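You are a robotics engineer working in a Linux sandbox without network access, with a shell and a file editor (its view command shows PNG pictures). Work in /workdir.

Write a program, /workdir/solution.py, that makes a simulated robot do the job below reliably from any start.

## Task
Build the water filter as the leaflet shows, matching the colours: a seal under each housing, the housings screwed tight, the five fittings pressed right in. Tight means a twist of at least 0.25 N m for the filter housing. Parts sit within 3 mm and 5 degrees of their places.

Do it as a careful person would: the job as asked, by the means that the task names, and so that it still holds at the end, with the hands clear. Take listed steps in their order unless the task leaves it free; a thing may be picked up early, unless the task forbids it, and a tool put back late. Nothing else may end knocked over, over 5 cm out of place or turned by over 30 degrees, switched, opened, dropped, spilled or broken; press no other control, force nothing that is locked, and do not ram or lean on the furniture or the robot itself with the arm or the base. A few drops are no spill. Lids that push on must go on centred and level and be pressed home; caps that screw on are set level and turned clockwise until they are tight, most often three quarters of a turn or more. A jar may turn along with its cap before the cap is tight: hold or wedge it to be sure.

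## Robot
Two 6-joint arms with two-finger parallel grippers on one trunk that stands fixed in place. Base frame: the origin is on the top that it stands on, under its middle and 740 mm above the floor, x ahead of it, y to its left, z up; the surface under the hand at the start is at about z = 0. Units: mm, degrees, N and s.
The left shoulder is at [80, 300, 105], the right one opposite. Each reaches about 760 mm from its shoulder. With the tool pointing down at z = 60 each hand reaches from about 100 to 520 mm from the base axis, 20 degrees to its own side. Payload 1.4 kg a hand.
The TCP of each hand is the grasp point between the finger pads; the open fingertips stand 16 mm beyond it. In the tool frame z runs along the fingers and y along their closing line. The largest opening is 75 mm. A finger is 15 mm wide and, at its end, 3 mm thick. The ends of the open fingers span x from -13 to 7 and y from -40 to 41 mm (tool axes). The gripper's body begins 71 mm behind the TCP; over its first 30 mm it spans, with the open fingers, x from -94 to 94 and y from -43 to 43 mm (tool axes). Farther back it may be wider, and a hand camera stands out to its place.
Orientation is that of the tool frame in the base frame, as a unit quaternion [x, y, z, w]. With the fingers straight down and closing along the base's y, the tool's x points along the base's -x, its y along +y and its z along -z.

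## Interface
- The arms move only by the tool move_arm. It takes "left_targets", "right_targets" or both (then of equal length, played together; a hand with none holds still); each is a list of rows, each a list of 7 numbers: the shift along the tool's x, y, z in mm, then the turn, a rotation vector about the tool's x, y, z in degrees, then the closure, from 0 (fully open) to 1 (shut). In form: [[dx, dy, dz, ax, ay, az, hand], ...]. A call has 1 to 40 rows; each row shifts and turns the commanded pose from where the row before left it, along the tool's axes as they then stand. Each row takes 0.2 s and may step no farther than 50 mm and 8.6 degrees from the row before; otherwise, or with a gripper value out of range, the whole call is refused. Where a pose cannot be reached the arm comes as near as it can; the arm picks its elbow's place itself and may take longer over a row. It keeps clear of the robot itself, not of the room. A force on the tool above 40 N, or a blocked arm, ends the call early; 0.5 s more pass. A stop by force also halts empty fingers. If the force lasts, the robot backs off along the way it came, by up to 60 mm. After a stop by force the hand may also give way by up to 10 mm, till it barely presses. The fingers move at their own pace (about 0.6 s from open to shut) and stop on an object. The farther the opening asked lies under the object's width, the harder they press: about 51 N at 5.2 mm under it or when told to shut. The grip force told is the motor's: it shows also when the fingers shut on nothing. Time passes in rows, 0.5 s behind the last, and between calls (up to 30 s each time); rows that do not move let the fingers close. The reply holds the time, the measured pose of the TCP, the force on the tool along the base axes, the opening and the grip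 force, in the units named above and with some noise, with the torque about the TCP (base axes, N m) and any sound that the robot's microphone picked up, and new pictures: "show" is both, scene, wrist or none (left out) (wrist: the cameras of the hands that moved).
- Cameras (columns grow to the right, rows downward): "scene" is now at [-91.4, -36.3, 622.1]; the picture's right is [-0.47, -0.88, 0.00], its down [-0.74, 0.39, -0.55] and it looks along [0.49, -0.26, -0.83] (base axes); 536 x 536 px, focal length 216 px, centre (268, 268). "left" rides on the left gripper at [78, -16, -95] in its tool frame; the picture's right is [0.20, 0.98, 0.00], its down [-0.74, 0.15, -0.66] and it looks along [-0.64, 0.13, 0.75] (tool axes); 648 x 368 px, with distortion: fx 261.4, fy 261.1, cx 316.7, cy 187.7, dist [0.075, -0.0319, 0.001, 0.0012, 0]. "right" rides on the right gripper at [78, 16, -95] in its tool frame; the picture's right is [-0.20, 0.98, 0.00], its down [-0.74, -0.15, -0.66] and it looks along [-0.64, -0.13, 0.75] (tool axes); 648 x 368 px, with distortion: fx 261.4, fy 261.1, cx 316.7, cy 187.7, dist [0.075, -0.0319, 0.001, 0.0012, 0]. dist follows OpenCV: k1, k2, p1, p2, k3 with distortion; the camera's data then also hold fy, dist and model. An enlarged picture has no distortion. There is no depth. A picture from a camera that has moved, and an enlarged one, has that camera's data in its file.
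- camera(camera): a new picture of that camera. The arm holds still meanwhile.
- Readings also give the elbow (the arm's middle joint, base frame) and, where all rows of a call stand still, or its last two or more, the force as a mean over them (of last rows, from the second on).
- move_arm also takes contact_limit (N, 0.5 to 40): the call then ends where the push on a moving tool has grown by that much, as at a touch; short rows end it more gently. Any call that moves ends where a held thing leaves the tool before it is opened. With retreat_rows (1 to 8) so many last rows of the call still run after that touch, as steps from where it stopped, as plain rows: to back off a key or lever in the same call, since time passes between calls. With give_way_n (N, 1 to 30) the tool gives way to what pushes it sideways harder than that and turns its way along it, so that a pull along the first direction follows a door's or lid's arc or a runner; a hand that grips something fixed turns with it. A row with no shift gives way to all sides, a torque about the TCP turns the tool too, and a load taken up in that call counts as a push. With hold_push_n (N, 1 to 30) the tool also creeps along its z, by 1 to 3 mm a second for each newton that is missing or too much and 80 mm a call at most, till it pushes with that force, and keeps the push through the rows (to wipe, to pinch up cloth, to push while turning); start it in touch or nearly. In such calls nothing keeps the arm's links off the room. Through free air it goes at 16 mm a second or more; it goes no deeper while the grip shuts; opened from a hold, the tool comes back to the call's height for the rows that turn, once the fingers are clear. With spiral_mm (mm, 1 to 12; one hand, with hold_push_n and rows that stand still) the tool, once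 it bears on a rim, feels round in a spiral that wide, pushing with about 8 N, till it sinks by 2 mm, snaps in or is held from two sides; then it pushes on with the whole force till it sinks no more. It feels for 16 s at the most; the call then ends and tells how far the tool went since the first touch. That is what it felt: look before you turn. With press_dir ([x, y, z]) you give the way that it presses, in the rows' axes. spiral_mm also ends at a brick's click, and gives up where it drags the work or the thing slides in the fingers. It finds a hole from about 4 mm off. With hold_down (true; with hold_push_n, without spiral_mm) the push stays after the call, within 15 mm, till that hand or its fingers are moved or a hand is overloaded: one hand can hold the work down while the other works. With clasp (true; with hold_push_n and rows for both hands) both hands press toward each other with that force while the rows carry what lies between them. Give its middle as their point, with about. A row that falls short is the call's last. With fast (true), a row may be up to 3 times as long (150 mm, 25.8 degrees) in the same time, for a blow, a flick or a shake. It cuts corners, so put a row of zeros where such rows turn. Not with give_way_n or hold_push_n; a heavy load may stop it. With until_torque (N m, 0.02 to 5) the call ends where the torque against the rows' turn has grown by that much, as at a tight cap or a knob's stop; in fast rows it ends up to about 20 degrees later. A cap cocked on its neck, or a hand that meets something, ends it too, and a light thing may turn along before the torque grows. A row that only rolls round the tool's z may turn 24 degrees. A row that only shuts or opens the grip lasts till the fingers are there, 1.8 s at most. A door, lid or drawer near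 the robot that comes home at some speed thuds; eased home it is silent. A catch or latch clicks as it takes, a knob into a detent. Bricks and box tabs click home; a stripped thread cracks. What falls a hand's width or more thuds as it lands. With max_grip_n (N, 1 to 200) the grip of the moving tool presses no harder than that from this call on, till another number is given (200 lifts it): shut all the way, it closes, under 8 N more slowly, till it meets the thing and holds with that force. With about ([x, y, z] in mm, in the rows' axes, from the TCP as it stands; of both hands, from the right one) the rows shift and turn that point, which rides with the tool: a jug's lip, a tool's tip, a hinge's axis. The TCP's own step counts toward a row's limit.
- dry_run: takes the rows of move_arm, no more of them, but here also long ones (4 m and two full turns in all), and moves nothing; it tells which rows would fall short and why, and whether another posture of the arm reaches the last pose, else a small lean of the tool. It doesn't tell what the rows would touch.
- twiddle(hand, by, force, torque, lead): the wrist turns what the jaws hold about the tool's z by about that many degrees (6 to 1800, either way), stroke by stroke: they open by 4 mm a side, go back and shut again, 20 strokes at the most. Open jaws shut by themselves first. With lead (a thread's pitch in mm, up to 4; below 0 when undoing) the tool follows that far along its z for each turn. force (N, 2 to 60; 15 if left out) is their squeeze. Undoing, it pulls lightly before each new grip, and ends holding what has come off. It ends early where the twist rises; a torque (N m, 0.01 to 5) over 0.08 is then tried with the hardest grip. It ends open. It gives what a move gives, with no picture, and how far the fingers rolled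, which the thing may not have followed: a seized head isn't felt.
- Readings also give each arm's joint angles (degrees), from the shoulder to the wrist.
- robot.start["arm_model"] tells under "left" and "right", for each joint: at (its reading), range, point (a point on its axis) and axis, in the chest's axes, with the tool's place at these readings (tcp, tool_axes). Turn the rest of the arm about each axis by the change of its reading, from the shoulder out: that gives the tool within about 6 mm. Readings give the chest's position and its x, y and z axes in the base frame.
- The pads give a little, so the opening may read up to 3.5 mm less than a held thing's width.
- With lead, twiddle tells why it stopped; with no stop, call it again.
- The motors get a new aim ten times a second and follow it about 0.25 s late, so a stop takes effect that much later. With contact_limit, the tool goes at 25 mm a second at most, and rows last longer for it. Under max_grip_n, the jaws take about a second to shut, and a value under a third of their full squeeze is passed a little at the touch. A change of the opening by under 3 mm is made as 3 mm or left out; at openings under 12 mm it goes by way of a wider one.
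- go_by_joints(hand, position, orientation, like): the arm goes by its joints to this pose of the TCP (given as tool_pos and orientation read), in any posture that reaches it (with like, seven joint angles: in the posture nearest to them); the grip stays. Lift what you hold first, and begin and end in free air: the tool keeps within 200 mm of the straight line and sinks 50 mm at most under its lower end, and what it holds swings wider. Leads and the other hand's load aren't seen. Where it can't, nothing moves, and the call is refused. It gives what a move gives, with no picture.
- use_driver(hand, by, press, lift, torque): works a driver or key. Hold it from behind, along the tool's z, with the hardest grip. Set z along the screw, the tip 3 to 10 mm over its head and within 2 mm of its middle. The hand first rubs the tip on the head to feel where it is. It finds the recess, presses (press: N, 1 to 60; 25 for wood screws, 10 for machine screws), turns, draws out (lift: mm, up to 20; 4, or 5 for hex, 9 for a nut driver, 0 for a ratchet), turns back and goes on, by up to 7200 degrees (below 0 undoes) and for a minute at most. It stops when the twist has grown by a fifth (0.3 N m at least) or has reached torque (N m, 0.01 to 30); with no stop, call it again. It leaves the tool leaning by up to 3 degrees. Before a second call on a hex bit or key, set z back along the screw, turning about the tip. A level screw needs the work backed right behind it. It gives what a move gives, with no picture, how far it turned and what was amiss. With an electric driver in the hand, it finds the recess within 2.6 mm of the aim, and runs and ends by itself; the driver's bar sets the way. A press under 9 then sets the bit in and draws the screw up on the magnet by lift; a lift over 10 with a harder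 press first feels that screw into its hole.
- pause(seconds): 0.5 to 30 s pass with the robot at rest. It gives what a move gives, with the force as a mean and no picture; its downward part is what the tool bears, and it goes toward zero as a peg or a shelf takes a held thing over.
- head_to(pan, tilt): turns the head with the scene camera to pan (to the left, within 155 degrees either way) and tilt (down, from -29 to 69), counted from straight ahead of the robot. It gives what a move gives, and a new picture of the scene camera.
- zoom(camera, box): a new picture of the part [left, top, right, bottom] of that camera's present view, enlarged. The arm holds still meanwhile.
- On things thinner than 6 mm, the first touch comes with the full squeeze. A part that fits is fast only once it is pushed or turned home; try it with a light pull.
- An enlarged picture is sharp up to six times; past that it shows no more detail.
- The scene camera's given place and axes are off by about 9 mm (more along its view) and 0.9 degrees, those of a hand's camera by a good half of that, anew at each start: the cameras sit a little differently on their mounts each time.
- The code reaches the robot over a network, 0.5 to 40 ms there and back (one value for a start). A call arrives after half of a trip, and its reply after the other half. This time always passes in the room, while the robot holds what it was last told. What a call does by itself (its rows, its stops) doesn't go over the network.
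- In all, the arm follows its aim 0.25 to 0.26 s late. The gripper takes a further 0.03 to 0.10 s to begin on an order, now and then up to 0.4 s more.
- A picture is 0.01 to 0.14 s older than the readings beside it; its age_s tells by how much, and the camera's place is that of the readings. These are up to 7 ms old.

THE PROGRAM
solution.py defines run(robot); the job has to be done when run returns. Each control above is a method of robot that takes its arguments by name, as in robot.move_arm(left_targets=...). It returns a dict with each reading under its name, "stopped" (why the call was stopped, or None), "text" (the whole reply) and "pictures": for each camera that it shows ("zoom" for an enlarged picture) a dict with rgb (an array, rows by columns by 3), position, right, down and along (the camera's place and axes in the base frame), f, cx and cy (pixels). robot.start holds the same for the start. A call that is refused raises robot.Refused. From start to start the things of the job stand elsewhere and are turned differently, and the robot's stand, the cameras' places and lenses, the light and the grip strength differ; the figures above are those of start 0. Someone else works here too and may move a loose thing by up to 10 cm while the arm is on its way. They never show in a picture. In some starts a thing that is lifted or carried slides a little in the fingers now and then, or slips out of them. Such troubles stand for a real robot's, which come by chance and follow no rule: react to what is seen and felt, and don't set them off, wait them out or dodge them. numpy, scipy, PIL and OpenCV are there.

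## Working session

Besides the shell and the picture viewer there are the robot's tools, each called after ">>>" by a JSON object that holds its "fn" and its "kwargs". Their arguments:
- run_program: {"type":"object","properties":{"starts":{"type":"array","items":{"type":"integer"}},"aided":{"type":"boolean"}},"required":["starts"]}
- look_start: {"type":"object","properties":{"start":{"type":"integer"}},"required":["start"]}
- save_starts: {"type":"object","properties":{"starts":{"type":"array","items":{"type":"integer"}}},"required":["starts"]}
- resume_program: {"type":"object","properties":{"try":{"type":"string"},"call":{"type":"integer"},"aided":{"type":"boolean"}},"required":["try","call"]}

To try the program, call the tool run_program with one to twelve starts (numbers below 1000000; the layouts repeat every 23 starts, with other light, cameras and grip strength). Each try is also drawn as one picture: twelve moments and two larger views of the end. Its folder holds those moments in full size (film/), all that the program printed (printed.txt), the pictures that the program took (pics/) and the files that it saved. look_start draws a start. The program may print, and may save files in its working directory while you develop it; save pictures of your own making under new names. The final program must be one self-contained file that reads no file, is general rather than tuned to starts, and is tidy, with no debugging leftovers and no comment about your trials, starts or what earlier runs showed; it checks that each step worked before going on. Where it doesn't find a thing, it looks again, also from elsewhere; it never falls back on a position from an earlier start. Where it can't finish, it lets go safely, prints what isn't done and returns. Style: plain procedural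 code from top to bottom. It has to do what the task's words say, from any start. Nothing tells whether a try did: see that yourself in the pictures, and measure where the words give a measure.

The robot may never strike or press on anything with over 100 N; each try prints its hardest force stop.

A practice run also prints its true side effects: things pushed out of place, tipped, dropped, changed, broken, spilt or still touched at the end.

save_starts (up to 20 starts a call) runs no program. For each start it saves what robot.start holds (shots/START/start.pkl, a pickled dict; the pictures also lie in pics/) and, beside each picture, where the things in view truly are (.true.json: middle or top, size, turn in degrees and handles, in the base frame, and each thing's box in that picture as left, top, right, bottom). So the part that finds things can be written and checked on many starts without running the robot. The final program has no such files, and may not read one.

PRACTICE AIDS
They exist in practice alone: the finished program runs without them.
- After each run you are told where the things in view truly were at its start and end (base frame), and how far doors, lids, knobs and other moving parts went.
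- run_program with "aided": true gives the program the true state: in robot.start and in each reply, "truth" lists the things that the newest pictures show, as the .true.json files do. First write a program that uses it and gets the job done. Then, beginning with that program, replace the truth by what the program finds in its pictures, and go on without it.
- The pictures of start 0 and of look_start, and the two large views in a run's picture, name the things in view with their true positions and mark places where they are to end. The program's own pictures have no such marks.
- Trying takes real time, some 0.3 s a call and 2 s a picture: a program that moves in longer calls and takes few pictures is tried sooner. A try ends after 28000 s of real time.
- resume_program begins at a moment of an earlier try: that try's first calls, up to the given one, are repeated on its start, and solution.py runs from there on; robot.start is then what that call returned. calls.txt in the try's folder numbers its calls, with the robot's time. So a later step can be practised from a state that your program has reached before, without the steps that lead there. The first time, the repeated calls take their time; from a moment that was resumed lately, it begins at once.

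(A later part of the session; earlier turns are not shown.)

```bash
cd /workdir && cat src/f_motion.py src/e_paths.py
```

```text
# ---------------------------------------------------------------- moving the soft arms

FRICTION = np.radians([.3, .6, .5, .65, .45, .4])  # how far each joint stays behind its aim
STIFFNESS = np.array([80, 80, 80, 10, 10, 10.])  # N m for each radian
# How the true joints differ from their readings: offset, bending under load and play; then the camera's own error.
MODEL = np.r_[np.zeros(6), np.radians([0, .06, .08, .45, .7, .7, -.1, -.05, 0, 0, -.04, -.04]), np.zeros(6)]
MODEL_SPREAD = np.r_[np.radians([2] * 6 + [.01, .08, .1, .3, .3, .4] + [.08] * 6), 3, 3, 3, np.radians([.4] * 3)]


def pose_of(reply, hand):
    T = shift(*reply[hand + '_tool_pos'])
    T[:3, :3] = Rotation.from_quat(reply[hand + '_orientation']).as_matrix()
    return T


def misreading(hand, q, way, model):
    return model[..., :6] + model[..., 6:12] * gravity_load(hand, q) + model[..., 12:18] * way


def spring(hand, q, point):
    """How far each joint's aim has to lie beyond q for each newton of downward push at a point."""
    return -jacobian(hand, q, point)[..., 2] / STIFFNESS


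def take_readings(reply):
    for hand, arm in now.arms.items():
        if hand + '_tool_pos' in reply:
            read = inverse(hand, pose_of(reply, hand))[0]
            arm.went = np.where(abs(read - arm.read) > .2 * DEG, arm.way, arm.went)
            arm.read, arm.q = read, read + misreading(hand, read, arm.went, arm.model)
            arm.tool, arm.opening = forward(hand, arm.q), reply[hand + '_opening']
            arm.force, arm.torque = np.array(reply[hand + '_ft_force']), np.array(reply[hand + '_wrist_torque'])


def order(name, **args):
    reply = getattr(now.robot, name)(**args)
    now.log.append((name, args, {k: v for k, v in reply.items() if k != 'pictures'}))  #dbg
    take_readings(reply)
    return reply


def wake(robot):
    vars(now).update(robot=robot, arms={}, things=[], hints=[], fields=[], seats=[], failures=[], wall=-900, stale=False,
                     goal=('right', np.eye(4)))
    now.log, now.notes = [], []  #dbg
    for hand in SIDE:
        T = pose_of(robot.start, hand)
        pictures = robot.start['pictures']
        raw = pictures[hand] if hand in pictures else robot.camera(camera=hand)['pictures'][hand]
        q, eye = inverse(hand, T)[0], inv(T) @ camera_pose(raw)
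        now.arms[hand] = SimpleNamespace(read=q, aim=q, sag=np.zeros(6), way=np.zeros(6), went=np.zeros(6), closure=0.,
                                         model=MODEL, told_eye=eye, eye=eye, held=None, in_hand=None, lost=False)
    take_readings(robot.start)


def rows_for(hand, aims, pace):
    """Rows that take the commanded pose through the aims, about pace mm at a time, starting and ending gently."""
    fine = [now.arms[hand].aim]
    for aim in aims:
        fine += list(between(fine[-1], aim, pace))
    fine = np.array(fine)
    steps = np.unique(np.r_[np.arange(len(fine)), np.array([.35, len(fine) - 1.35])[:2 * (pace > 15)]])
    poses = forward(hand, np.stack([np.interp(steps, np.arange(len(fine)), joint) for joint in fine.T], -1))
    rows = []
    for a, b in zip(poses, poses[1:]):
        step = untwist(inv(a) @ b)
        count = int(max(size(step[:3]) / 48, size(step[3:]) / (8.3 * DEG))) + 1
        for k in range(count):
            rows.append([*step[:3] @ twist(step * k / count)[:3, :3] / count, *step[3:] / DEG / count])
    return rows


def send(hand, rows, **options):
    """Plays rows and gives the reply. After a stop the commanded poses are no longer known and are taken from the readings."""
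    closure = now.arms[hand].closure
    for k in range(0, len(rows), 40):
        reply = order('move_arm', **{hand + '_targets': [[*map(float, row), closure] for row in rows[k:k + 40]]}, **options)
        print('STOP', len(now.log), reply['text'][-400:-150] if not reply['stopped'] else '', now.arms[hand].force, now.arms[hand].aim / DEG, (now.arms[hand].aim - now.arms[hand].read) / DEG) if reply['stopped'] or 'out of reach' in reply['text'] else 0  #dbg
        if reply['stopped']:
            for arm in now.arms.values():
                arm.aim, arm.lost = arm.read, True
            require(False, f"the {hand} arm was {reply['stopped'].split(';')[0]}")
        if 'out of reach' in reply['text']:
            now.arms[hand].aim, now.arms[hand].lost = now.arms[hand].read, True
            resync(hand)
            require(False, f'the {hand} arm could not reach a place')
    return reply


def resync(hand):
    """Gives the arm, in free air, a commanded pose that is known exactly."""
    arm = now.arms[hand]
    T = forward(hand, arm.read)
    try:
        order('go_by_joints', hand=hand, position=T[:3, 3].tolist(), orientation=Rotation.from_matrix(T[:3, :3]).as_quat().tolist())
    except now.robot.Refused:
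        return
    arm.aim, arm.sag, arm.lost = inverse(hand, T)[0], np.zeros(6), False


def drive(hand, postures, pace=40, press=0, still=1, **options):
    """Takes the true arm through the postures, with its sag and friction allowed for, pushing down with press newtons."""
    arm, aims = now.arms[hand], []
    point = (0, 0, 12) if arm.held is None else arm.in_hand[:3, 3]
    for before, q, force in zip([arm.q, *postures], postures, np.broadcast_to(press, len(postures))):
        arm.way = np.where(abs(q - before) > .12 * DEG, np.sign(q - before), arm.way)
        push = force * spring(hand, q, apply(forward(hand, q), point))
        aim = q - misreading(hand, q, arm.way, arm.model) + arm.sag + FRICTION * arm.way + push
        aims.append(np.clip(aim, LOW - DEG, HIGH + DEG))
    rows = rows_for(hand, aims, pace) + [[0] * 6] * still
    arm.aim = aims[-1]
    return send(hand, rows, **options)


def short_of(hand, goal):
    return size(now.arms[hand].tool[:3, 3] - goal[:3, 3])


def learn_sag(hand, q, gain):
    """Adds what the arm is short of q to its allowance for sag; False where it is held up by something."""
    arm = now.arms[hand]
    free = short_of(hand, forward(hand, q)) < 9 and size(arm.force) < 9
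    if free:
        arm.sag = np.clip(arm.sag + gain * (q - arm.q), -1.2 * DEG, 1.2 * DEG)
    return free


def pinpoint(hand, goal, onward, point, tolerance):
    """Brings a point of the tool closely to its place, with each joint last moving as it will on the way onward."""
    arm = now.arms[hand]
    q, further = inverse(hand, np.array([goal, onward]))[0]
    way = np.where(abs(further - q) > .15 * DEG, np.sign(further - q), np.where(arm.way, arm.way, 1))
    run_up = q - way * np.radians([.8, .8, .8, 1.2, 1.2, 1.2]) - (further - q) * 6 / size(onward[:3, 3] - goal[:3, 3])
    for _ in range(4):
        drive(hand, [run_up, (run_up + q) / 2, q], 9, still=2)
        miss = size((apply(arm.tool, point) - apply(goal, point)) * [1, 1, .4])
        if not learn_sag(hand, q, .7) or miss < tolerance:
            break


def line(hand, goal):
    """The postures along a straight move of the tool."""
    start = now.arms[hand].tool
    move = untwist(inv(start) @ goal)
    count = int(max(size(move[:3]), size(move[3:]) * 200) / 6) + 1
    q, room = inverse(hand, start @ twist(np.linspace(0, 1, count + 1)[1:, None] * move))
    require(room.min() > -4 * DEG, 'a place is out of reach')
    return q


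def carried(hand):
    """The balls of the hand as it is now, with points on what it holds."""
    arm = now.arms[hand]
    balls = hand_balls(hand, max(arm.opening, 75 * (1 - arm.closure)))
    if arm.held is None:
        return balls
    points = apply(arm.in_hand, SHAPES[arm.held.kind]['dots'])
    return np.r_[balls, np.c_[points, np.ones(len(points))]]


def grip(hand, opening, force=200):
    now.arms[hand].closure = float(np.clip(1 - opening / 75, 0, 1))
    send(hand, [[0] * 6], max_grip_n=force)


def withdraw(hand):
    """Goes gently back and up till the hand is in free air."""
    arm = now.arms[hand]
    path = way_out(hand, arm.q, carried(hand), obstacles(hand))
    if len(path) > 1:
        drive(hand, path[1:], 12)
    if arm.lost:
        resync(hand)


def travel(hand, goal, opening=None):
    """Goes to a posture round all obstacles, with the other arm parked; the fingers change their opening once they are clear."""
    arm = now.arms[hand]
    if goal is not PARK:
        park(other_hand(hand))
        now.goal = hand, forward(hand, goal)
    reopen = opening is not None and abs(opening - 75 * (1 - arm.closure)) > 2
    if arm.lost or reopen:
        withdraw(hand)
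    if reopen:
        grip(hand, opening)
    arm.sag = arm.sag / 2
    path = route(hand, arm.q, goal, carried(hand), obstacles(hand))
    require(path is not None, 'there is no clear way')
    drive(hand, path)
    if size((arm.q - goal) * SWEEP) > 11 and size(arm.force) < 7:
        print('  drift', len(now.log), (arm.q - goal) / DEG)  #dbg
        resync(hand)
        drive(hand, [goal], 12)
    arm.lost = short_of(hand, forward(hand, goal)) > 14
    print('  travel', len(now.log), f'{short_of(hand, forward(hand, goal)):.1f}', arm.force) if short_of(hand, forward(hand, goal)) > 7 else 0  #dbg
    require(not arm.lost, f'the {hand} hand did not get to its place')


def park(hand):
    if size(now.arms[hand].q - PARK) > .15:
        travel(hand, PARK)


def look(hand):
    """A picture from the hand's camera, with the fingers entered as hiding what lies behind them."""
    arm = now.arms[hand]
    raw = order('camera', camera=hand)['pictures'][hand]
    p = picture(raw)
    p['pose'] = arm.tool @ arm.eye
    faces = apply(inv(arm.eye), hand_faces(arm.opening))
    p['screens'].append(screen(p, faces))
    for uv in pixel(p, faces[faces[..., 2].min(1) > 5]):
        cv2.fillConvexPoly(p['known'], np.round(uv).astype(np.int32), 1)
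    p['known'] &= p['label'] == COLOURS.index('black')
    now.notes.append(('look', hand, len(now.log), p['pose'], arm.eye, arm.opening, arm.held and arm.held.kind, arm.in_hand, dict(raw, rgb=0)))  #dbg
    return p


# ---------------------------------------------------------------- keeping clear

CELL = 4.
CELLS = np.stack(np.meshgrid(np.arange(-100, 800, CELL), np.arange(-900, 800, CELL), 0, indexing='ij'), -1)[:, :, 0]
SWEEP = np.array([400, 400, 350, 250, 200, 130])  # how far the hand goes for each radian of a joint
ROOMY = 26
# Ever less choosy ways: the clearance, how fast it is gained from the ends, the length of a leg and how far the legs stray.
WAYS = [((25, 25, 115), (.12, .12, .35), 9000, .3), ((20, 20, 80), (.08, .08, .25), 300, .4), ((18, 18, 50), (.06, .06, .15), 200, .5),
        ((8, 10, 20), (.02, .02, .05), 100, .6), ((8, 10, 20), (.02, .02, .05), 50, 1), ((3, 4, 10), (0, 0, .01), 50, .6)]


def other_hand(hand):
    return 'left' if hand == 'right' else 'right'


def obstacles(hand, but=()):
    """The solids that this arm must keep off: the fixtures, the things on the table and the other, parked arm."""
    other = other_hand(hand)
    centres, radii = body_balls(other, PARK, np.r_[hand_balls(other, 75)[-len(PALM):], [(-15, 0, -25, 55)]])
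    return (FIXTURES + solids_of('base', now.base) + [(shift(*c), np.array([r])) for c, r in zip(centres, radii)]
            + [solid for thing in now.things if thing.pose is not None and not any(thing is it for it in but)
               for solid in solids_of(thing.kind, thing.pose)])


def gaps(centres, radii, solids):
    """The gap from each ball to the room and the solids; gaps over ROOMY are not told apart."""
    points, r = centres.reshape(-1, 3), np.resize(radii, centres.shape[:-1]).ravel()
    x, y, z = points.T.copy()
    gap = np.minimum(y - now.wall - np.clip((150 - x) / 10, 0, 25), ROOMY + r)
    for top, lean, field in now.fields:
        i = np.clip((x - lean * z - CELLS[0, 0, 0]) / CELL + .5, 0, field.shape[0] - 1).astype(int)
        j = np.clip((y - CELLS[0, 0, 1]) / CELL + .5, 0, field.shape[1] - 1).astype(int)
        gap = np.minimum(gap, np.sqrt(field[i, j] ** 2 + np.maximum(z - top, 0) ** 2))
    gap -= r
    low, high = (points - r[:, None]).min(0) - ROOMY, (points + r[:, None]).max(0) + ROOMY
    for T, half in solids:
        extent = abs(T[:3, :3]) @ half[[0, -2 % len(half), -1]]
        if (T[:3, 3] + extent > low).all() and (T[:3, 3] - extent < high).all():
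            near = np.nonzero(abs(z - T[2, 3]) - r < extent[2] + ROOMY)[0]
            for k, along in enumerate((x, y)):
                near = near[abs(along[near] - T[k, 3]) - r[near] < extent[k] + ROOMY]
            gap[near] = np.minimum(gap[near], distance((T, half), points[near]) - r[near])
    return gap.reshape(centres.shape[:-1])


def leeway(hand, q):
    """How far postures are from those that the robot refuses because it would meet itself."""
    centres, radii = body_balls(hand, q - now.arms[hand].model[:6], GUARD * [1, SIDE[hand], 1, 1])
    own, upper = slice(len(GUARD)), slice(len(GUARD), len(GUARD) + 5)
    apart = size(centres[..., own, None, :] - centres[..., None, upper, :]) - radii[own, None] - radii[upper]
    gap = np.min([distance(rod, centres) - radius for rod, radius in RODS], 0) - radii
    return np.minimum(apart.min((-1, -2)), np.delete(gap, upper, -1).min(-1))


def clearance(hand, q, balls, solids):
    """Three columns, for each posture: the gap at the fingertips, the gap elsewhere and the height above the table."""
    centres, radii = body_balls(hand, q, balls)
    keep = np.r_[:len(balls), len(balls) + 2:len(radii)]
    gap, tips = gaps(centres[:, keep], radii[keep], solids), np.r_[balls[:, 2] > -25, np.zeros(len(ARM) - 2, bool)]
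    return np.c_[gap[:, tips].min(1), np.minimum(gap[:, ~tips].min(1), 1.5 * leeway(hand, q) - 6), (centres[..., 2] - radii)[:, keep].min(1)]


def between(a, b, step):
    return a + (b - a) * np.linspace(0, 1, 2 + int(size((b - a) * SWEEP) / step))[1:, None]


def way_out(hand, q, balls, solids):
    """Short steps that lead from the posture q back and up, out of a narrow place."""
    path, gap = [q], clearance(hand, q[None], balls, solids)[0, :2].min()
    while gap < ROOMY - 1 and len(path) < 9:
        here = forward(hand, path[-1])
        poses = raised(here, RNG.uniform(0, 9, 80)) @ twist(RNG.normal([0, 0, -5, 0, 0, 0], [4, 3, 5, .015, .04, .015], (80, 6)))
        steps, room = inverse(hand, poses)
        found = clearance(hand, steps, balls, solids).min(1)
        gain = found + (poses[:, :3, 3] - here[:3, 3]) @ (UP - here[:3, 2]) / 8 + np.minimum(room, 8 * DEG) / DEG
        gain[(room < DEG) | (found < gap - 1)] = -np.inf
        if np.isinf(gain.max()):
            break
        path.append(steps[gain.argmax()])
        gap = found[gain.argmax()]
    return path


def route(hand, start, goal, balls, solids):
    """Postures that lead from start to goal, high and well clear except near the two ends; None if there is no way."""
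    leaving, arriving = way_out(hand, start, balls, solids), way_out(hand, goal, balls, solids)
    ends = start, goal = np.array([leaving[-1], arriving[-1]])
    at_ends = clearance(hand, ends, balls, solids)
    for wanted, slope, stride, scatter in WAYS:
        def free(q):
            away = size((q[:, None] - ends) * SWEEP)[..., None]
            need = np.minimum(wanted, (at_ends - 2 + away * slope).min(1))
            reachable = inverse(hand, forward(hand, q))
            return ((clearance(hand, q, balls, solids) >= need).all(1) & (size(reachable[0] - q) < .01)
                    & (reachable[1] > np.minimum(3 * DEG, away.min((1, 2)) / 2000)))

        share, lift, stray = RNG.random((3, int(900 * scatter), 1))
        nodes = start + np.clip(2.2 * share - .6, 0, 1) * (goal - start)
        nodes += lift * ((PARK - nodes) * [0, 1, 1, 1, .6, 0] + RNG.normal(0, scatter, nodes.shape) * stray)
        nodes = np.r_[ends, nodes[free(nodes)][:300]]
        lengths, checked = size((nodes[:, None] - nodes) * SWEEP), set()
        lengths += lengths ** 2 / stride + 25
        doubt = np.maximum(150 - clearance(hand, nodes, balls, solids)[:, 2], 0) / 2
        for _ in range(100):
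            cost, before = dijkstra(lengths + doubt, indices=1, return_predecessors=True)
            if np.isinf(cost[0]):
                break
            chain = [0]
            while chain[-1] != 1:
                chain.append(before[chain[-1]])
            for a, b in zip(chain, chain[1:]):
                if (a, b) not in checked and not free(between(nodes[a], nodes[b], 14)).all():
                    lengths[a, b] = lengths[b, a] = np.inf
                    doubt[[a, b]] += 80
                    break
                checked.add((a, b))
            else:
                return np.array(leaving[1:] + list(nodes[chain[1:-1]]) + arriving[::-1])
    return None


def viewpoints(hand, spot, near, far, steep, gap):
    """Postures from which the hand's camera sees a spot from above, between two distances, with a gap all round."""
    count = 6000
    around, tilt = RNG.uniform(0, 2 * np.pi, count), np.arccos(RNG.uniform(np.cos(steep), 1, count))
    camera = (shift(*spot) @ turn(2, around) @ turn(1, np.pi - tilt) @ shift(0, 0, -RNG.uniform(near, far, count))
              @ turn(2, RNG.uniform(0, 2 * np.pi, count)) @ turn(0, RNG.uniform(-.25, -.08, count)))
    q, room = inverse(hand, camera @ inv(now.arms[hand].eye))
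    q = q[room > 8 * DEG][:400]
    if len(q):
        balls = carried(hand) + [0, 0, 0, max(gap - 20, 0)]
        q = q[clearance(hand, q, balls, obstacles(hand)).min(1) > min(gap, 20)]
    if len(q):
        rays = (forward(hand, q) @ now.arms[hand].eye)[:, None, :3, 3] - spot
        sights = spot + unit(rays) * np.arange(45, near, 15)[:, None]
        solids = [solid for solid in obstacles(hand) if distance(solid, np.array(spot)) > 0]
        q = q[gaps(sights, np.full(sights.shape[1], 8.), solids).min(1) > 0]
    return q
```

```bash
cd /workdir && python dev/tt.py 046_start34 495 645 elbow,base 'held|travel' | cut -c1-200 | head -120
```

```text
 at 496 [-0. 0.5 0.7] [0.4 1.8 1.4]
 grip 497 32.1 33 [0.4 -0.2 1.1] [0.5 0.5 1.6]
   TRUE 498 elbow [151 159  33] yaw 75 tilt 90 z [22.0, 43.0]
SEAT 499 elbow 21.8 150
   TRUE 500 elbow [ 299 -226   77] yaw -120 tilt 1 z [56.0, 98.0]
 off 501 base 0.28 [0. 0. 0.] [-1.4 1. 21.2] [0.6 -0.6] [2.9 -1.3 1.2]
Setback: the base is not to be seen
Setback: the elbow has to be brought in anew
SEAT 507 elbow 24.8 150
   TRUE 507 elbow [ 312 -205  132] yaw -120 tilt 5 z [110.0, 154.0]
   TRUE 508 elbow [ 299 -226   77] yaw -120 tilt 1 z [56.0, 98.0]
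 off 509 base 0.25 [0. 0. 0.] [-1.5 0.4 21.2] [0.6 -0.4] [2.3 -2.6 1.1]
   TRUE 510 elbow [ 299 -226   73] yaw -119 tilt 1 z [52.0, 94.0]
Setback: the base is not to be seen
Setback: the elbow has to be brought in anew
   TRUE 513 elbow [ 298 -226   85] yaw -120 tilt 1 z [64.0, 105.0]
 LAY 515 31.5 [202.5 63.6 8.9] [0.7 0.7 0.]
   TRUE 515 elbow [ 305 -226   90] yaw -118 tilt 2 z [69.0, 111.0]
   TRUE 516 elbow [227  71  34] yaw 134 tilt 90 z [24.0, 45.0]
   TRUE 518 elbow [228  71   8] yaw 133 tilt 90 z [-2.0, 19.0]
 seen 521 elbow 0.93 1.00 [217.3 78.3 8.7] [-0.2 0.7 -0.2] [0.7 0.7 0.]
PLAN 522 elbow 30.5 left [217.3 78.3 8.7] [-0.9 0. -0.5] [26.8 7.6 28.] [0 0 -28]
 seen 526 elbow 0.94 1.00 [217.5 78.8 8.6] [0.3 0.5 -0.2] [0.7 0.7 0.]
 at 529 [0.2 1.1 0.6] [1.4 -0.2 1.5]
 grip 530 31.9 33 [0.2 0.8 0.8] [-0.4 2.3 2.4]
   TRUE 531 elbow [227  70  33] yaw 135 tilt 90 z [22.0, 44.0]
SEAT 532 elbow 26.4 150
   TRUE 533 elbow [ 298 -226   78] yaw -119 tilt 2 z [57.0, 98.0]
 off 534 base 0.26 [0. 0. 0.] [-2.3 0.3 21.] [0.5 -0.7] [5.6 -4.4 1.3]
   TRUE 535 elbow [ 299 -225   74] yaw -118 tilt 2 z [53.0, 95.0]
Setback: the base is not to be seen
Setback: the elbow has to be brought in anew
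   TRUE 538 elbow [ 300 -224   83] yaw -118 tilt 2 z [62.0, 104.0]
SEAT 540 elbow 29.7 150
   TRUE 540 elbow [ 312 -206  119] yaw -117 tilt 2 z [98.0, 140.0]
   TRUE 541 elbow [ 299 -226   87] yaw -118 tilt 1 z [67.0, 108.0]
 off 542 base 0.22 [0. 0. 0.] [-1. -0.2 31.] [0. 0.4] [7.4 -6.9 2.1]
   TRUE 543 elbow [ 298 -225   79] yaw -118 tilt 1 z [58.0, 100.0]
 off 544 base 0.24 [0. 0. 0.] [-2.2 1.1 22.2] [0.2 -0.1] [3.7 -3.1 0.6]
   TRUE 545 elbow [ 298 -225   71] yaw -118 tilt 1 z [50.0, 92.0]
   TRUE 547 elbow [ 300 -226   75] yaw -118 tilt 2 z [54.0, 96.0]
   TRUE 548 elbow [ 302 -229   68] yaw -118 tilt 2 z [47.0, 90.0]
Setback: the base is not to be seen
   TRUE 551 elbow [ 306 -212   38] yaw -124 tilt 90 z [28.0, 49.0]
 measured 553 0.08 base 0.36 [0. -0. 0.9 -0. 0. 179.] False
 measured 555 0.20 base 0.63 [-0. 0. 3.9 0. 0.1 74.1] True
 measured 557 0.29 base 0.71 [-0. 0.1 13.4 -0. 0. 90.7] True
 drift 558 [-0.1 -1.6 1.7 -1.1 0.4 -0.3]
 BASE MOVED 561 0.62 [-0.3 -4. -2.7 0.1 0.2 0.5]
 measured 561 0.24 base 0.62 [-0. -0. 11. -0. -0. 83.9] True
== 561 mounted elbow cpu 386 t 1363
PRESS 561 2.1 right [0.2 0. -1.] [-4.9 0. 29.6]
 measured 571 0.21 base 0.59 [-0. 0. 12. 0. 0.1 112.9] True
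 measured 573 0.28 base 0.76 [-0. 0. 8.2 0.1 -0. 137.8] True
 measured 575 0.30 base 0.70 [-0. 0.1 11.1 -0.1 -0.1 124.2] True
 measured 577 0.30 base 0.68 [-0. 0. 4.9 0.1 -0. 104.5] True
 seen 578 elbow 0.94 0.97 [311.1 -204.5 37.7] [-0.5 26.2 -23.6] [-0.8 0.5 0.]
Setback: the elbow is not in its socket
PLAN 579 elbow 40.6 right [311.1 -204.5 37.7] relay odd [0.6 -0.7 0.3] [0.1 17.7 5.9] [0 0 -40]
 seen 582 elbow 0.83 0.99 [309.5 -204.4 37.8] [-1.5 0.1 0.] [-0.9 0.5 0.]
 at 584 [-0.7 -0.3 0.9] [0.2 -0.9 2.1]
 grip 585 38.9 44.318024 [-3.5 6.2 1.1] [-0.5 -1.6 0.6]
   TRUE 585 elbow [ 315 -211   41] yaw 174 tilt 101 z [26.0, 56.0]
   TRUE 586 base [ 279 -120   30] yaw 89 tilt 2 z [0.0, 60.0]
   TRUE 586 elbow [ 326 -210   47] yaw 159 tilt 105 z [31.0, 63.0]
 LAY 587 47.4 [345.2 52.8 15.6] [0.9 0.3 -0.1]
STOP 588 [0.8 0. 0.3] [60.1 43.8 -26. 70.1 -8.2 -98.6] [33.8 35.1 -7. -9.1 -13.9 -97.9]
   TRUE 588 base [ 285 -100   38] yaw 163 tilt 5 z [-1.0, 77.0]
   TRUE 588 elbow [ 534 -184   14] yaw -177 tilt 114 z [-6.0, 33.0]
Setback: the elbow has slipped out
 review 591 yellow [140.3 -137. 47.3] 0.82 0.31
 found 601 elbow 0.43 [538.5 -172.1 8.9] [-0.9 0.3 -0.]
PLAN 601 elbow 31.7 right [538.5 -172.1 8.9] relay [0.9 0. -0.5] [-26.8 7.6 25.5] [0 0 -33]
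 seen 604 elbow 0.72 0.90 [534.3 -174.3 9.9] [-4.1 -2.2 1.] [-0.9 0.3 -0.4]
 review 605 yellow [140.3 -137. 47.3] 0.82 0.31
PLAN 605 elbow 34.4 right [534.3 -174.3 9.9] relay odd [0.9 0.3 0.1] [-34.8 -2.1 9.5] [0 0 -40]
 seen 609 elbow 0.85 0.92 [534.6 -174.7 8.] [0.2 -0.4 -1.9] [-0.9 0.3 -0.4]
 at 615 [3.4 -1.1 0.7] [-2. -0.5 -1.2]
 grip 616 33.2 33.6119 [3.1 -1.3 0.7] [0.4 0.5 0.3]
   TRUE 617 elbow [ 533 -187   33] yaw -177 tilt 108 z [16.0, 50.0]
 LAY 618 32.9 [182.9 184.3 8.9] [1. -0.3 0.]
   TRUE 619 elbow [207 183  36] yaw -148 tilt 89 z [26.0, 45.0]
   TRUE 621 elbow [205 183   9] yaw 59 tilt 90 z [0.0, 18.0]
 seen 624 elbow 0.70 0.83 [199.5 177.5 8.6] [-2.9 -0.7 -0.3] [1. -0.3 0.]
PLAN 625 elbow 28.1 left [199.5 177.5 8.6] [-0.9 0. -0.5] [26.8 -7.6 28.] [0 0 -28]
 seen 630 elbow 0.97 0.86 [195.8 179.3 7.9] [-3.7 1.9 -0.8] [1. -0.3 0.]
 at 632 [-0.1 0.1 0.1] [0.6 0.4 1.2]
 grip 633 31.7 33 [0.2 -0.4 1.2] [0.3 0.6 2.7]
   TRUE 634 elbow [206 183  32] yaw 75 tilt 90 z [22.0, 43.0]
SEAT 635 elbow 27.6 330
Setback: the left hand did not get to its place
   TRUE 636 elbow [ 313 -238  128] yaw 50 tilt 5 z [106.0, 150.0]
Setback: GAVE UP elbow
 at 638
== 638 gave up cpu 432 t 1536
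 LAY 638 34.5 [142.6 136.5 8.9] [1. 0.1 0.]
   TRUE 639 elbow [168 145  33] yaw 103 tilt 89 z [23.0, 44.0]
   TRUE 641 elbow [169 146   9] yaw 103 tilt 89 z [-2.0, 19.0]
 seen 644 elbow 0.91 0.98 [163.4 139.9 8.5] [0.4 1.4 -0.4] [1. 0.1 -0.]
== 644 done elbow cpu 435 t 1550
```

```bash
cd /workdir && cat dev/pick.py | head -40; python dev/pick.py 046_start34:501,547,585,586 && sed -n '/^def sight_base/,/^def /p' src/h_calibrate.py src/c_vision.py
```

```text
# usage: pick.py RUN:n,n RUN:n ... : hand pictures with fits from several runs
exec(open('/workdir/dev/M.py').read())
ims=[]
for a in sys.argv[1:]:
    run,ns=a.split(':');ns=[int(n) for n in ns.split(',')]
    d=glob.glob(f'/workdir/runs/{run}*')[0];log,notes=pickle.load(open(d+'/log.pkl','rb'))
    looks=[n for n in notes if n[0]=='look'];files=sorted(glob.glob(d+'/pics/*_right.png')+glob.glob(d+'/pics/*_left.png'),key=lambda f:int(f.split('/')[-1].split('_')[0]))[-len(looks):]
    for want in ns:
        n,fn=min(zip(looks,files),key=lambda x:abs(x[0][2]-want))
        h,i=n[1:3];p=picture(dict(n[8],rgb=cv2.imread(fn)[...,::-1].copy()))
        p['screens'].append(screen(p,apply(inv(n[4]),hand_faces(n[5]))))
        im=show(p,1.25);txt=f'{run[-2:]}:{i}'
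        for f in notes:
            if f[0]=='fit' and f[1]==i: paint(im,p,SHAPES[f[2]],f[3],(0,255,0) if f[2]=='base' else (0,255,255));txt+=f' {f[2]} {f[4]:.2f}'
        cv2.putText(im,txt,(5,20),0,.6,(0,0,255),2);ims.append(im)
sheet(ims,2 if len(ims)<5 else 3)
def sight_base(p, unsure):
    """The base's pose in a hand picture, in the camera's frame, with its score and information."""
    m, view = WHOLE_BASE, inv(p['pose'])
    spread = np.array([3, 3, 3, .6, .6, .6]) * unsure
    T, score, info = track(m, view @ now.base, p, [8, 5, 3, 2, 1.2], belief(now.base, m['centre'], spread))
    if score < .5:
        guesses = [S for _, S in detect('base', p, apply(now.base, m['anchor']), 130, m['rests'], play=(8, 8))[:1]]
        for S in guesses + [now.base @ turn(2, a) @ shift(13, 0, 0) @ turn(2, -a) for a in np.arange(7) * 2 * np.pi / 7]:
            again = track(m, view @ S, p, [9, 5, 3, 2, 1.2], belief(S, m['centre'], spread * [9, 9, 1, 1, 1, 9]))
            if again[1] > score + .05:
                T, score, info = again
    now.notes.append(('fit', len(now.log), 'base', T, score))  #dbg
    return T, score, info


def fit_arms(sightings, first):
```

View /tmp/a.png

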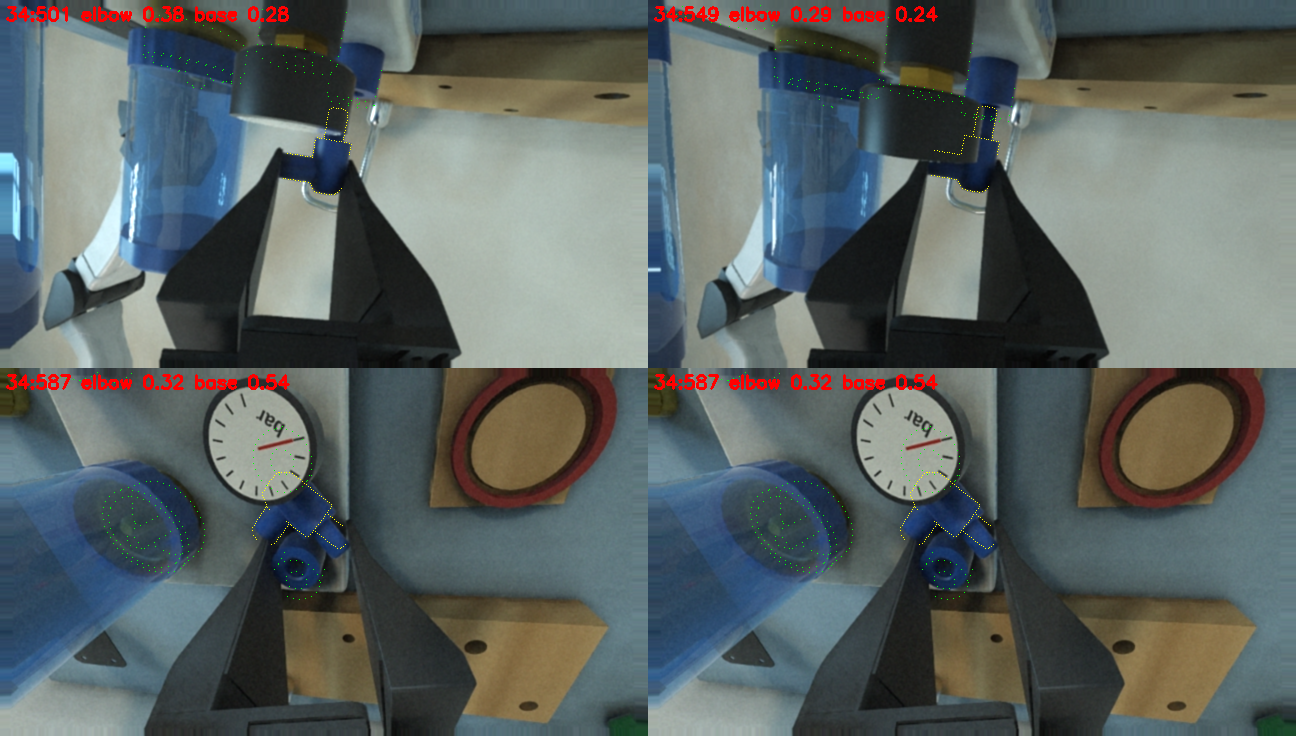

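```bash
cd /workdir && grep -E "PLAN|SEAT|LAY|Setback|==|DROP|drop" runs/046_start34/trace.txt | sed -n '/mounted gauge/,$p' | head -30 | cut -c1-170; echo; for s in 31; do grep -E "PLAN|SEAT|LAY|Setback|==|DROP|drop| grip | at " runs/046_start$s/trace.txt | sed -n '/PLAN.*bung/,$p' | head -90 | cut -c1-170; done
```

```text
== 386 mounted gauge cpu 317 t 1012
Setback: the gauge is not in its socket
PLAN 403 gauge 9.9 left [ 369.5 -176.6   13. ]   [ 0.5  0.  -0.9] [-16.    0.   38.7] [  0   0 -28]
SEAT 413 gauge 4.0 330
== 413 held gauge cpu 335 t 1076
Setback: the left arm was stopped in row 6 (left hand): the arm was blocked
== 431 mounted gauge cpu 336 t 1113
== 448 done gauge cpu 339 t 1145
PLAN 449 elbow 32.2 right [ 390.2 -413.     8.9] relay odd [-0.6 -0.8  0.3] [37.  14.   6.7] [  0   0 -40]
  LAY 457 23.0 [156.2  17.9   8.9] [0.5 0.9 0. ]
DROP 458 elbow [ 423.2 -327.9  131.4]
Setback: the elbow has slipped out
PLAN 473 elbow 29.8 right [ 454.  -224.2    8.9] relay odd [ 0. -1. -0.] [ 0.7 20.8  9.1] [  0   0 -40]
  LAY 481 25.9 [130.2 170.3   8.9] [ 1.  -0.2  0. ]
PLAN 488 elbow 21.7 left [149.9 167.9   9.1]   [-0.9  0.  -0.5] [26.8  7.6 28. ] [  0   0 -28]
SEAT 499 elbow 21.8 150
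== 499 held elbow cpu 365 t 1250
Setback: the base is not to be seen
Setback: the elbow has to be brought in anew
SEAT 507 elbow 24.8 150
== 507 held elbow cpu 368 t 1266
Setback: the base is not to be seen
Setback: the elbow has to be brought in anew
  LAY 515 31.5 [202.5  63.6   8.9] [0.7 0.7 0. ]
PLAN 522 elbow 30.5 left [217.3  78.3   8.7]   [-0.9  0.  -0.5] [26.8  7.6 28. ] [  0   0 -28]
SEAT 532 elbow 26.4 150
== 532 held elbow cpu 377 t 1312
Setback: the base is not to be seen
Setback: the elbow has to be brought in anew
SEAT 540 elbow 29.7 150

PLAN 208 bung 21.7 right [ 348. -161.   10.] relay odd [ 1.   0.1 -0.2] [ 3.  -0.6 11.8] [  0   0 -40]
PLAN 212 bung 22.6 left [ 346.8 -164.9    9.7] relay odd [-0.5  0.8  0.3] [  1.9 -15.   10.3] [  0   0 -40]
  at 222 [-0.9 -5.5  1.8] [ 2.8 -3.6  2.6]
  grip 223 0.0 31.843712 [-1.3 -3.2  2.8] [ 1.  -2.2  0.3]
Setback: the fingers missed the bung
   at 225 ['complete', 'mount', 'bring', 'fetch', 'pick']
PLAN 227 bung 23.8 right [ 349.7 -161.6   10.1] relay odd [ 0.9  0.4 -0.3] [-26.8  -9.6  22.7] [  0   0 -40]
PLAN 235 bung 26.8 left [ 329.5 -175.5    9.9] relay odd [ 0.7 -0.6 -0.4] [-20.4  16.3  23.6] [  0   0 -40]
  at 241 [-1.2 -0.5 -0.8] [-0.6  0.8  1. ]
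  grip 242 23.2 22.96057 [-1.   0.7  0.3] [ 1.  -2.2  2.5]
  LAY 244 16.5 [207.1  60.   10. ] [-0.3  0.9  0. ]
DROP 245 bung [ 333.3 -156.9   68. ]
Setback: the bung has slipped out
   at 248 ['complete', 'mount', 'bring', 'lay_down', 'check_hold']
PLAN 260 bung 18.9 left [ 359.6 -100.3    9.9] relay  [-1.   0.  -0.2] [24.6  0.  16.8] [  0   0 -28]
PLAN 264 bung 20.8 right [ 359.2 -100.5    9.9] relay odd [ 0.6  0.7 -0.3] [-16.8 -15.3  22.4] [  0   0 -40]
  at 270 [ 0.7  0.1 -1. ] [0.5 0.2 1.2]
  grip 271 21.9 23.502903 [ 0.1 -0.9 -0.1] [-0.1  1.1  1.7]
  LAY 273 16.6 [241.  137.3  10. ] [-1.   0.2  0. ]
PLAN 280 bung 11.4 left [223.1 131.5   8.9] relay  [ 0.7  0.  -0.7] [-17.7   0.   27.7] [  0   0 -28]
PLAN 284 bung 11.7 left [219.9 135.    7.5] relay  [ 0.7  0.  -0.7] [-15.6   0.   28.1] [  0   0 -28]
  at 289 [-0.5 -1.3 -1.5] [-4.   2.4  4.6]
  grip 290 20.2 20.5 [-0.9 -1.9 -1.3] [-1.9 -0.7  1.4]
  LAY 292 8.7 [151.3  99.6   0. ] [0. 0. 1.]
PLAN 299 bung 35.7 left [111.8  83.9  16. ] relay odd [-0.5 -0.   0.8] [  6.    0.3 -10.9] [  0   0 -40]
  at 305 [-1.  -0.1  0.9] [0.  0.4 1.7]
  grip 306 19.7 19.33914 [-1.1  0.   0.9] [0.  0.7 1.4]
  LAY 308 46.1 [ 339.7 -140.3   22.7] [-0.1 -1.  -0.3]
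PLAN 315 bung 21.1 right [ 341.1 -135.3    9.7] relay  [ 1.   0.  -0.2] [-21.7   0.   16.3] [  0   0 -28]
PLAN 320 bung 22.2 left [404.   -8.7   9.9] relay odd [ 0.1 -1.   0.1] [ 3.8 16.1 16. ] [  0   0 -40]
PLAN 335 bung 20.9 right [ 342.5 -139.7   10.1] relay  [ 1.   0.  -0.2] [-24.6   0.   14.3] [  0   0 -28]
  at 339 [-0.5  1.1  0.6] [-0.9 -0.3  0.3]
  grip 340 19.4 20.5 [-0.8  0.8  0.8] [ 0.2 -1.2  0.6]
  LAY 342 15.7 [224.6 166.8  10. ] [-1.  -0.3  0. ]
PLAN 349 bung 10.2 left [213.9 164.1   8.9]   [ 0.6  0.  -0.8] [-16.1   0.   31.7] [  0   0 -28]
  at 358 [-1.5 -1.  -0.4] [-1.5 -2.   0. ]
  grip 359 19.2 20.5 [-1.3 -0.9 -0.2] [-0.8  0.7  1.1]
SEAT 361 bung 11.6 315
== 361 held bung cpu 314 t 1030
== 378 mounted bung cpu 316 t 1063
== 378 done bung cpu 316 t 1063
PLAN 379 gauge 17.0 left [352.5  50.2  17. ] relay odd [ 0.1 -1.   0.1] [14.8 30.1 19.7] [  0   0 -40]
PLAN 386 gauge 17.8 left [386.1 -21.5  17. ] relay odd [0.1 1.  0. ] [ -0.7 -20.3  15.6] [  0   0 -40]
PLAN 404 gauge 14.8 right [ 374.2 -413.    18.4] relay odd [ 0.4 -0.2 -0.9] [-9.9  5.7 44.5] [  0   0 -40]
PLAN 408 gauge 16.9 right [ 369.7 -420.    13.5] relay odd [ 0.3 -0.2 -0.9] [-3.8  5.7 45.9] [  0   0 -40]
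  at 412 [-0.6 -0.1 -1.2] [0.2 1.9 1.4]
  grip 413 0.0 32.400066 [ 0.9 -1.1 -0.3] [0.8 0.  1. ]
Setback: the fingers missed the gauge
   at 415 ['complete', 'mount', 'bring', 'fetch', 'pick']
PLAN 417 gauge 20.6 right [ 367.3 -417.9   14.2] relay odd [-0.2 -0.6 -0.8] [-10.9  14.8  39.4] [  0   0 -40]
PLAN 421 gauge 29.4 right [ 354.  -427.3   10.1] relay odd [-0.8  0.  -0.5] [12.6 -3.2 39.1] [  0   0 -40]
  at 427 [-1.1 -0.5 -1.3] [-0.2  0.7  0.3]
  grip 428 0.0 23.6816 [-0.6 -0.6 -0.4] [-0.4  0.8  1. ]
Setback: the fingers missed the gauge
   at 430 ['complete', 'mount', 'bring', 'fetch', 'pick']
PLAN 432 gauge 26.3 right [ 354.5 -427.8    9.4] relay odd [-0.8  0.  -0.6] [10.5 -1.4 41.6] [  0   0 -40]
PLAN 438 gauge 24.9 right [ 390.4 -402.7   16.8] relay odd [-0.2 -0.9  0.4] [18.9 24.6 13.2] [  0   0 -40]
  at 443 [-0.1  1.7 -0.2] [0.6 0.6 1.8]
  grip 444 0.0 17.725208 [ 0.5 -2.5  0.6] [-0.5  0.4  0.7]
Setback: the fingers missed the gauge
   at 446 ['complete', 'mount', 'bring', 'fetch', 'pick']
PLAN 448 gauge 31.2 right [ 396.2 -407.8   16.2] relay odd [-0.8  0.3  0.5] [-0.  -1.8 10.8] [  0   0 -40]
PLAN 454 gauge 31.3 right [ 376.  -410.5   13.8] relay odd [-0.8  0.1  0.6] [ 2.4  0.4 10.3] [  0   0 -40]
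  at 461 [-1.7  0.5 -0.3] [0.5 0.7 1.6]
  grip 462 6.7 7.8266754 [-1.8  0.4 -0.2] [0.7 0.6 1.5]
  LAY 464 11.6 [119.4 159.3  17. ] [1.  0.1 0. ]
Setback: the right arm was stopped in row 6 (right hand): the held thing left the tool
   at 465 ['complete', 'mount', 'bring', 'lay_down', 'travel', 'route', 'drive', 'send']
Setback: the gauge has slipped out
   at 466 ['check_hold']
PLAN 477 gauge 37.2 right [ 382.9 -385.4   18.5] relay odd [-0.5  0.   0.8] [-7.5  1.2 10.2] [  0   0 -40]
  at 482 [ 0.4 -1.7 -0.7] [ 1.9  1.6 -0.2]
  grip 483 0.0 7.8396645 [ 1.2 -1.8 -0.2] [2.3 0.7 0.3]
Setback: the fingers missed the gauge
   at 485 ['complete', 'mount', 'bring', 'fetch', 'pick']
PLAN 486 gauge 40.3 right [ 376.9 -392.8   18.6] relay odd [0.7 0.  0.7] [-0.6 -0.1 10.4] [  0   0 -40]
PLAN 499 gauge 37.7 right [ 382.9 -385.4   18.5] relay odd [-0.5 -0.   0.9] [ 2.1  0.7 11.7] [  0   0 -40]
  at 504 [-0.9 -0.8 -1.4] [0.5 0.4 0.2]
  grip 505 0.0 7.8795 [ 0.1 -0.6 -1.1] [-0.1 -0.8  0.8]
Setback: the fingers missed the gauge
   at 507 ['complete', 'mount', 'bring', 'fetch', 'pick']
PLAN 508 gauge 40.6 right [ 379.7 -391.9   18.4] relay odd [0.7 0.1 0.7] [-0.1  1.1 12.7] [  0   0 -40]
  at 517 [-0.3  0.2 -1. ] [ 0.6 -0.1  1.6]
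  grip 518 0.0 7.7456026 [-0.2  0.1 -1. ] [-0.1  0.3  1.5]
Setback: the fingers missed the gauge
   at 520 ['complete', 'mount', 'bring', 'fetch', 'pick']
Setback: GAVE UP gauge
   at 521
== 521 gave up cpu 578 t 1541
== 521 done gauge cpu 578 t 1541
```

```bash
cd /workdir && cat dev/stress.py | head -80; python dev/tt.py 046_start31 1 210 bung,gauge 'held|travel|off|measured|turn|push| at |grip|seen|PLAN|SEAT|==|ends|MISS|LAY' | cut -c1-160 | head -50
```

```text
DROP = np.random.default_rng(int(time.time() * 1000) % 100000)
pending = []
real_route = route


def route(hand, start, goal, balls, solids):
    path, arm = real_route(hand, start, goal, balls, solids), now.arms[hand]
    if path is None or not arm.held or not pending:
        return path
    pending.clear()
    fine = np.concatenate([between(a, b, 35) for a, b in zip([start, *path], path)] + [path[-1:]] * 2)
    k = int(DROP.uniform(0, .9) * (len(fine) - 2)) + 1
    drive(hand, fine[:k])
    print('DROP', len(now.log), arm.held.kind, arm.tool[:3, 3])
    arm.closure = max(1 - (arm.opening + 16) / 75, 0)
    drive(hand, fine[k:k + 4], still=2)
    arm.closure = 1.
    return fine[min(k + 4, len(fine) - 1):]


def tighten(seat):
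    seat.tight = True


def stress(robot):
    wake(robot)
    prepare()
    group = GROUP(int(abs(now.base[0, 3]) * 1000))
    seats = now.seats[:14]
    seats = seats[:9] if group == 'A' else seats[6:]
    print('GROUP', group)
    for k, seat in enumerate(seats):
        now.seats, now.failures, began, setbacks = seats[k:], [], len(now.log), 0
        pending[:] = [1] if (group == 'A' and (seat.kind == 'seal' or DROP.random() < .6)) or seat.kind in SOCKETS else []
        while not attempt(complete, seat):
            recover()
            setbacks += 1
            if setbacks > 6 or len(now.log) > began + 170:
                print('Setback: GAVE UP', seat.kind)
                print('   at', len(now.log))
                checkpoint('gave up')
                pending.clear()
                if holder():
                    attempt(lay_down, holder(), seat)
                if seat.kind in missing():
                    WANTED[seat.kind] -= 1
                break
        checkpoint('done ' + seat.kind)
        if len(now.log) > LIMIT or holder():
            break
    for hand in SIDE:
        attempt(park, hand)


def run(robot):
    quietly(lambda: stress(robot))


GROUP, LIMIT = (lambda n: 'AB'[n % 5 > 1]), 620
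   TRUE 1 gauge [ 358 -422   19] yaw 69 tilt 0 z [0.0, 37.0]
   TRUE 1 bung [ 341 -170   11] yaw 72 tilt 90 z [0.0, 21.0]
 found 12 rack 0.91 [374.2 -348.4 12.3] [0. 0. 1.]
 found 12 board 0.77 [383.7 -334.2 2.5] [-0. 0. 1.]
 found 12 seal 0.68 [424.6 -230.4 2.4] [0. 0. 1.]
 found 12 seal 0.67 [437.6 -51.8 2.5] [0. 0. 1.]
 found 12 seal 0.56 [427.2 -140. 2.3] [0. -0. 1.]
 found 12 yellow 0.77 [293.5 50. 47.5] [0. -0. 1.]
 found 12 orange 0.78 [473.6 182. 47.2] [-0. -0. 1.]
 found 12 housing 0.87 [207. 174.8 28.3] [1. 0.2 -0.]
 found 12 housing 0.76 [322.5 150.7 28.2] [-0.5 -0.9 -0.]
 found 12 housing 0.64 [458.6 89.3 52.9] [0. 0. 1.]
 found 12 black 0.80 [383.3 41.1 47.3] [0. -0. 1.]
 found 12 knob 0.81 [425.5 -440.7 15.] [-1. -0.2 0.]
 found 12 bung 0.91 [346.1 -188.6 10.] [-0.3 -1. 0.]
 found 12 elbow 0.77 [506.4 -424.8 8.8] [-0.7 -0.7 -0.]
 found 12 spout 0.71 [287.8 -376.7 34.9] [-0. 0. 1.]
calibrated right 28 8 8 [np.float64(19.67477773144172)]
 drift 29 [-2.4 -0.2 1. -0.4 1.7 0.1]
calibrated left 47 8 8 [np.float64(60.35350110594223)]
 search 47 right ['gauge'] [384.7 -160.3 8.] 83 of 437
 drift 48 [1.5 -0. -0.2 0.4 -1.1 -0.1]
 BASE MOVED 52 0.76 [-3. 3.1 -2.5 1. -0. 0.]
 search 52 right ['gauge'] [372.1 -390.2 8.] 71 of 416
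 search 54 right ['gauge'] [352. -390.8 14.3] 76 of 423
 search 56 left ['gauge'] [292.5 129.3 8.6] 56 of 364
 drift 57 [-1.5 -0.1 -1.1 0.3 1.6 -0.1]
 search 61 left ['gauge'] [444.1 203. 8.] 45 of 317
 found 64 gauge 0.61 [352.5 50.2 17.] [-0.8 0.6 0.]
GROUP B
 BASE MOVED 79 0.81 [2.6 -3.1 0.7 0.1 0.1 0.1]
 BASE MOVED 152 0.68 [-0.7 -4. 0.6 0.6 0.4 -0.2]
 BASE MOVED 193 0.80 [-1.8 3.7 0.5 -0.2 0.3 -0.]
 review 197 black [373.2 70.2 47.3] 0.75 0.00
 drift 199 [-2.4 0.5 0.1 -0.3 2.5 -0.1]
 found 208 black 0.81 [373. 70.3 47.4] [0. -0. 1.]
```

```bash
cd /workdir && python dev/tt.py 046_start31 376 465 gauge 'held|travel|off|measured|turn|push' | cut -c1-160 | head -70
```

```text
== 378 mounted bung cpu 316 t 1063
== 378 done bung cpu 316 t 1063
PLAN 379 gauge 17.0 left [352.5 50.2 17.] relay odd [0.1 -1. 0.1] [14.8 30.1 19.7] [0 0 -40]
 seen 383 gauge 0.21 0.29 [396.6 19.7 21.6] [44.1 -30.5 4.6] [-0. 1. -0.3]
 seen 385 gauge 0.42 0.47 [386.1 -21.5 17.] [33.6 -71.6 -0.] [0.9 0.4 -0.]
PLAN 386 gauge 17.8 left [386.1 -21.5 17.] relay odd [0.1 1. 0.] [-0.7 -20.3 15.6] [0 0 -40]
 drift 388 [-0.1 0.6 -1.5 1.1 0. -0.1]
 seen 391 gauge -0.04 0.08 [381.1 -22.8 17.1] [-5. -1.3 0.1] [1. 0.1 0.]
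 seen 393 gauge 0.01 0.15 [383.5 -21.1 16.9] [-2.6 0.3 -0.] [0.9 0.4 -0.]
 drift 395 [0.8 -0.8 1.2 -0. -0.7 0.1]
 found 404 gauge 0.58 [374.2 -413. 18.4] [0. -0. 1.]
PLAN 404 gauge 14.8 right [374.2 -413. 18.4] relay odd [0.4 -0.2 -0.9] [-9.9 5.7 44.5] [0 0 -40]
 seen 407 gauge 0.59 0.96 [369.7 -420. 13.5] [-4.5 -7. -4.9] [-0.2 0.1 1.]
PLAN 408 gauge 16.9 right [369.7 -420. 13.5] relay odd [0.3 -0.2 -0.9] [-3.8 5.7 45.9] [0 0 -40]
 seen 410 gauge 0.62 0.86 [367.3 -417.9 14.2] [-2.4 2.1 0.7] [0. 0. 1.]
 at 412 [-0.6 -0.1 -1.2] [0.2 1.9 1.4]
 grip 413 0.0 32.400066 [0.9 -1.1 -0.3] [0.8 0. 1.]
Setback: the fingers missed the gauge
   TRUE 413 gauge [ 347 -434   13] yaw 79 tilt 59 z [-17.0, 43.0]
PLAN 417 gauge 20.6 right [367.3 -417.9 14.2] relay odd [-0.2 -0.6 -0.8] [-10.9 14.8 39.4] [0 0 -40]
 seen 420 gauge 0.61 0.80 [354. -427.3 10.1] [-13.2 -9.4 -4.1] [0.8 0.2 0.5]
PLAN 421 gauge 29.4 right [354. -427.3 10.1] relay odd [-0.8 0. -0.5] [12.6 -3.2 39.1] [0 0 -40]
 seen 425 gauge 0.67 0.88 [354.5 -427.8 9.4] [0.5 -0.5 -0.7] [0.8 0.2 0.5]
 at 427 [-1.1 -0.5 -1.3] [-0.2 0.7 0.3]
 grip 428 0.0 23.6816 [-0.6 -0.6 -0.4] [-0.4 0.8 1.]
Setback: the fingers missed the gauge
   TRUE 428 gauge [ 390 -416   17] yaw -168 tilt 90 z [-3.0, 37.0]
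PLAN 432 gauge 26.3 right [354.5 -427.8 9.4] relay odd [-0.8 0. -0.6] [10.5 -1.4 41.6] [0 0 -40]
 seen 435 gauge 0.46 0.99 [398.4 -410.4 13.] [43.9 17.4 3.7] [-0.1 -0.8 0.5]
 seen 437 gauge 0.77 1.00 [390.4 -402.7 16.8] [35.9 25.1 7.5] [0.3 -1. -0.]
PLAN 438 gauge 24.9 right [390.4 -402.7 16.8] relay odd [-0.2 -0.9 0.4] [18.9 24.6 13.2] [0 0 -40]
 seen 441 gauge 0.64 0.88 [396.2 -407.8 16.2] [5.8 -5.1 -0.7] [0.3 -1. 0.1]
 at 443 [-0.1 1.7 -0.2] [0.6 0.6 1.8]
 grip 444 0.0 17.725208 [0.5 -2.5 0.6] [-0.5 0.4 0.7]
Setback: the fingers missed the gauge
   TRUE 444 gauge [ 368 -418   17] yaw 2 tilt 90 z [-7.0, 41.0]
PLAN 448 gauge 31.2 right [396.2 -407.8 16.2] relay odd [-0.8 0.3 0.5] [-0. -1.8 10.8] [0 0 -40]
 seen 451 gauge 0.55 0.91 [377.6 -408.2 13.1] [-18.6 -0.4 -3.1] [0.1 -1. -0.]
 seen 453 gauge 0.56 0.84 [376. -410.5 13.8] [-20.2 -2.7 -2.4] [0.1 -1. 0.1]
PLAN 454 gauge 31.3 right [376. -410.5 13.8] relay odd [-0.8 0.1 0.6] [2.4 0.4 10.3] [0 0 -40]
 seen 456 gauge 0.55 0.97 [378.2 -396.6 15.1] [2.2 13.9 1.2] [0.3 -0.9 0.1]
 seen 458 gauge 0.77 0.87 [379.2 -412.7 12.9] [3.2 -2.3 -0.9] [0.1 -1. 0.1]
 at 461 [-1.7 0.5 -0.3] [0.5 0.7 1.6]
 grip 462 6.7 7.8266754 [-1.8 0.4 -0.2] [0.7 0.6 1.5]
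   TRUE 463 gauge [ 368 -419   40] yaw -1 tilt 90 z [16.0, 64.0]
 LAY 464 11.6 [119.4 159.3 17.] [1. 0.1 0.]
STOP 465 [0.7 -0.7 -0.7] [22.3 0.5 -2.3 59.8 -29. 92.3] [21.6 -11. -12.2 -12.8 10.8 1.7]
   TRUE 465 gauge [ 369 -397   19] yaw 62 tilt 180 z [0.0, 37.0]
```

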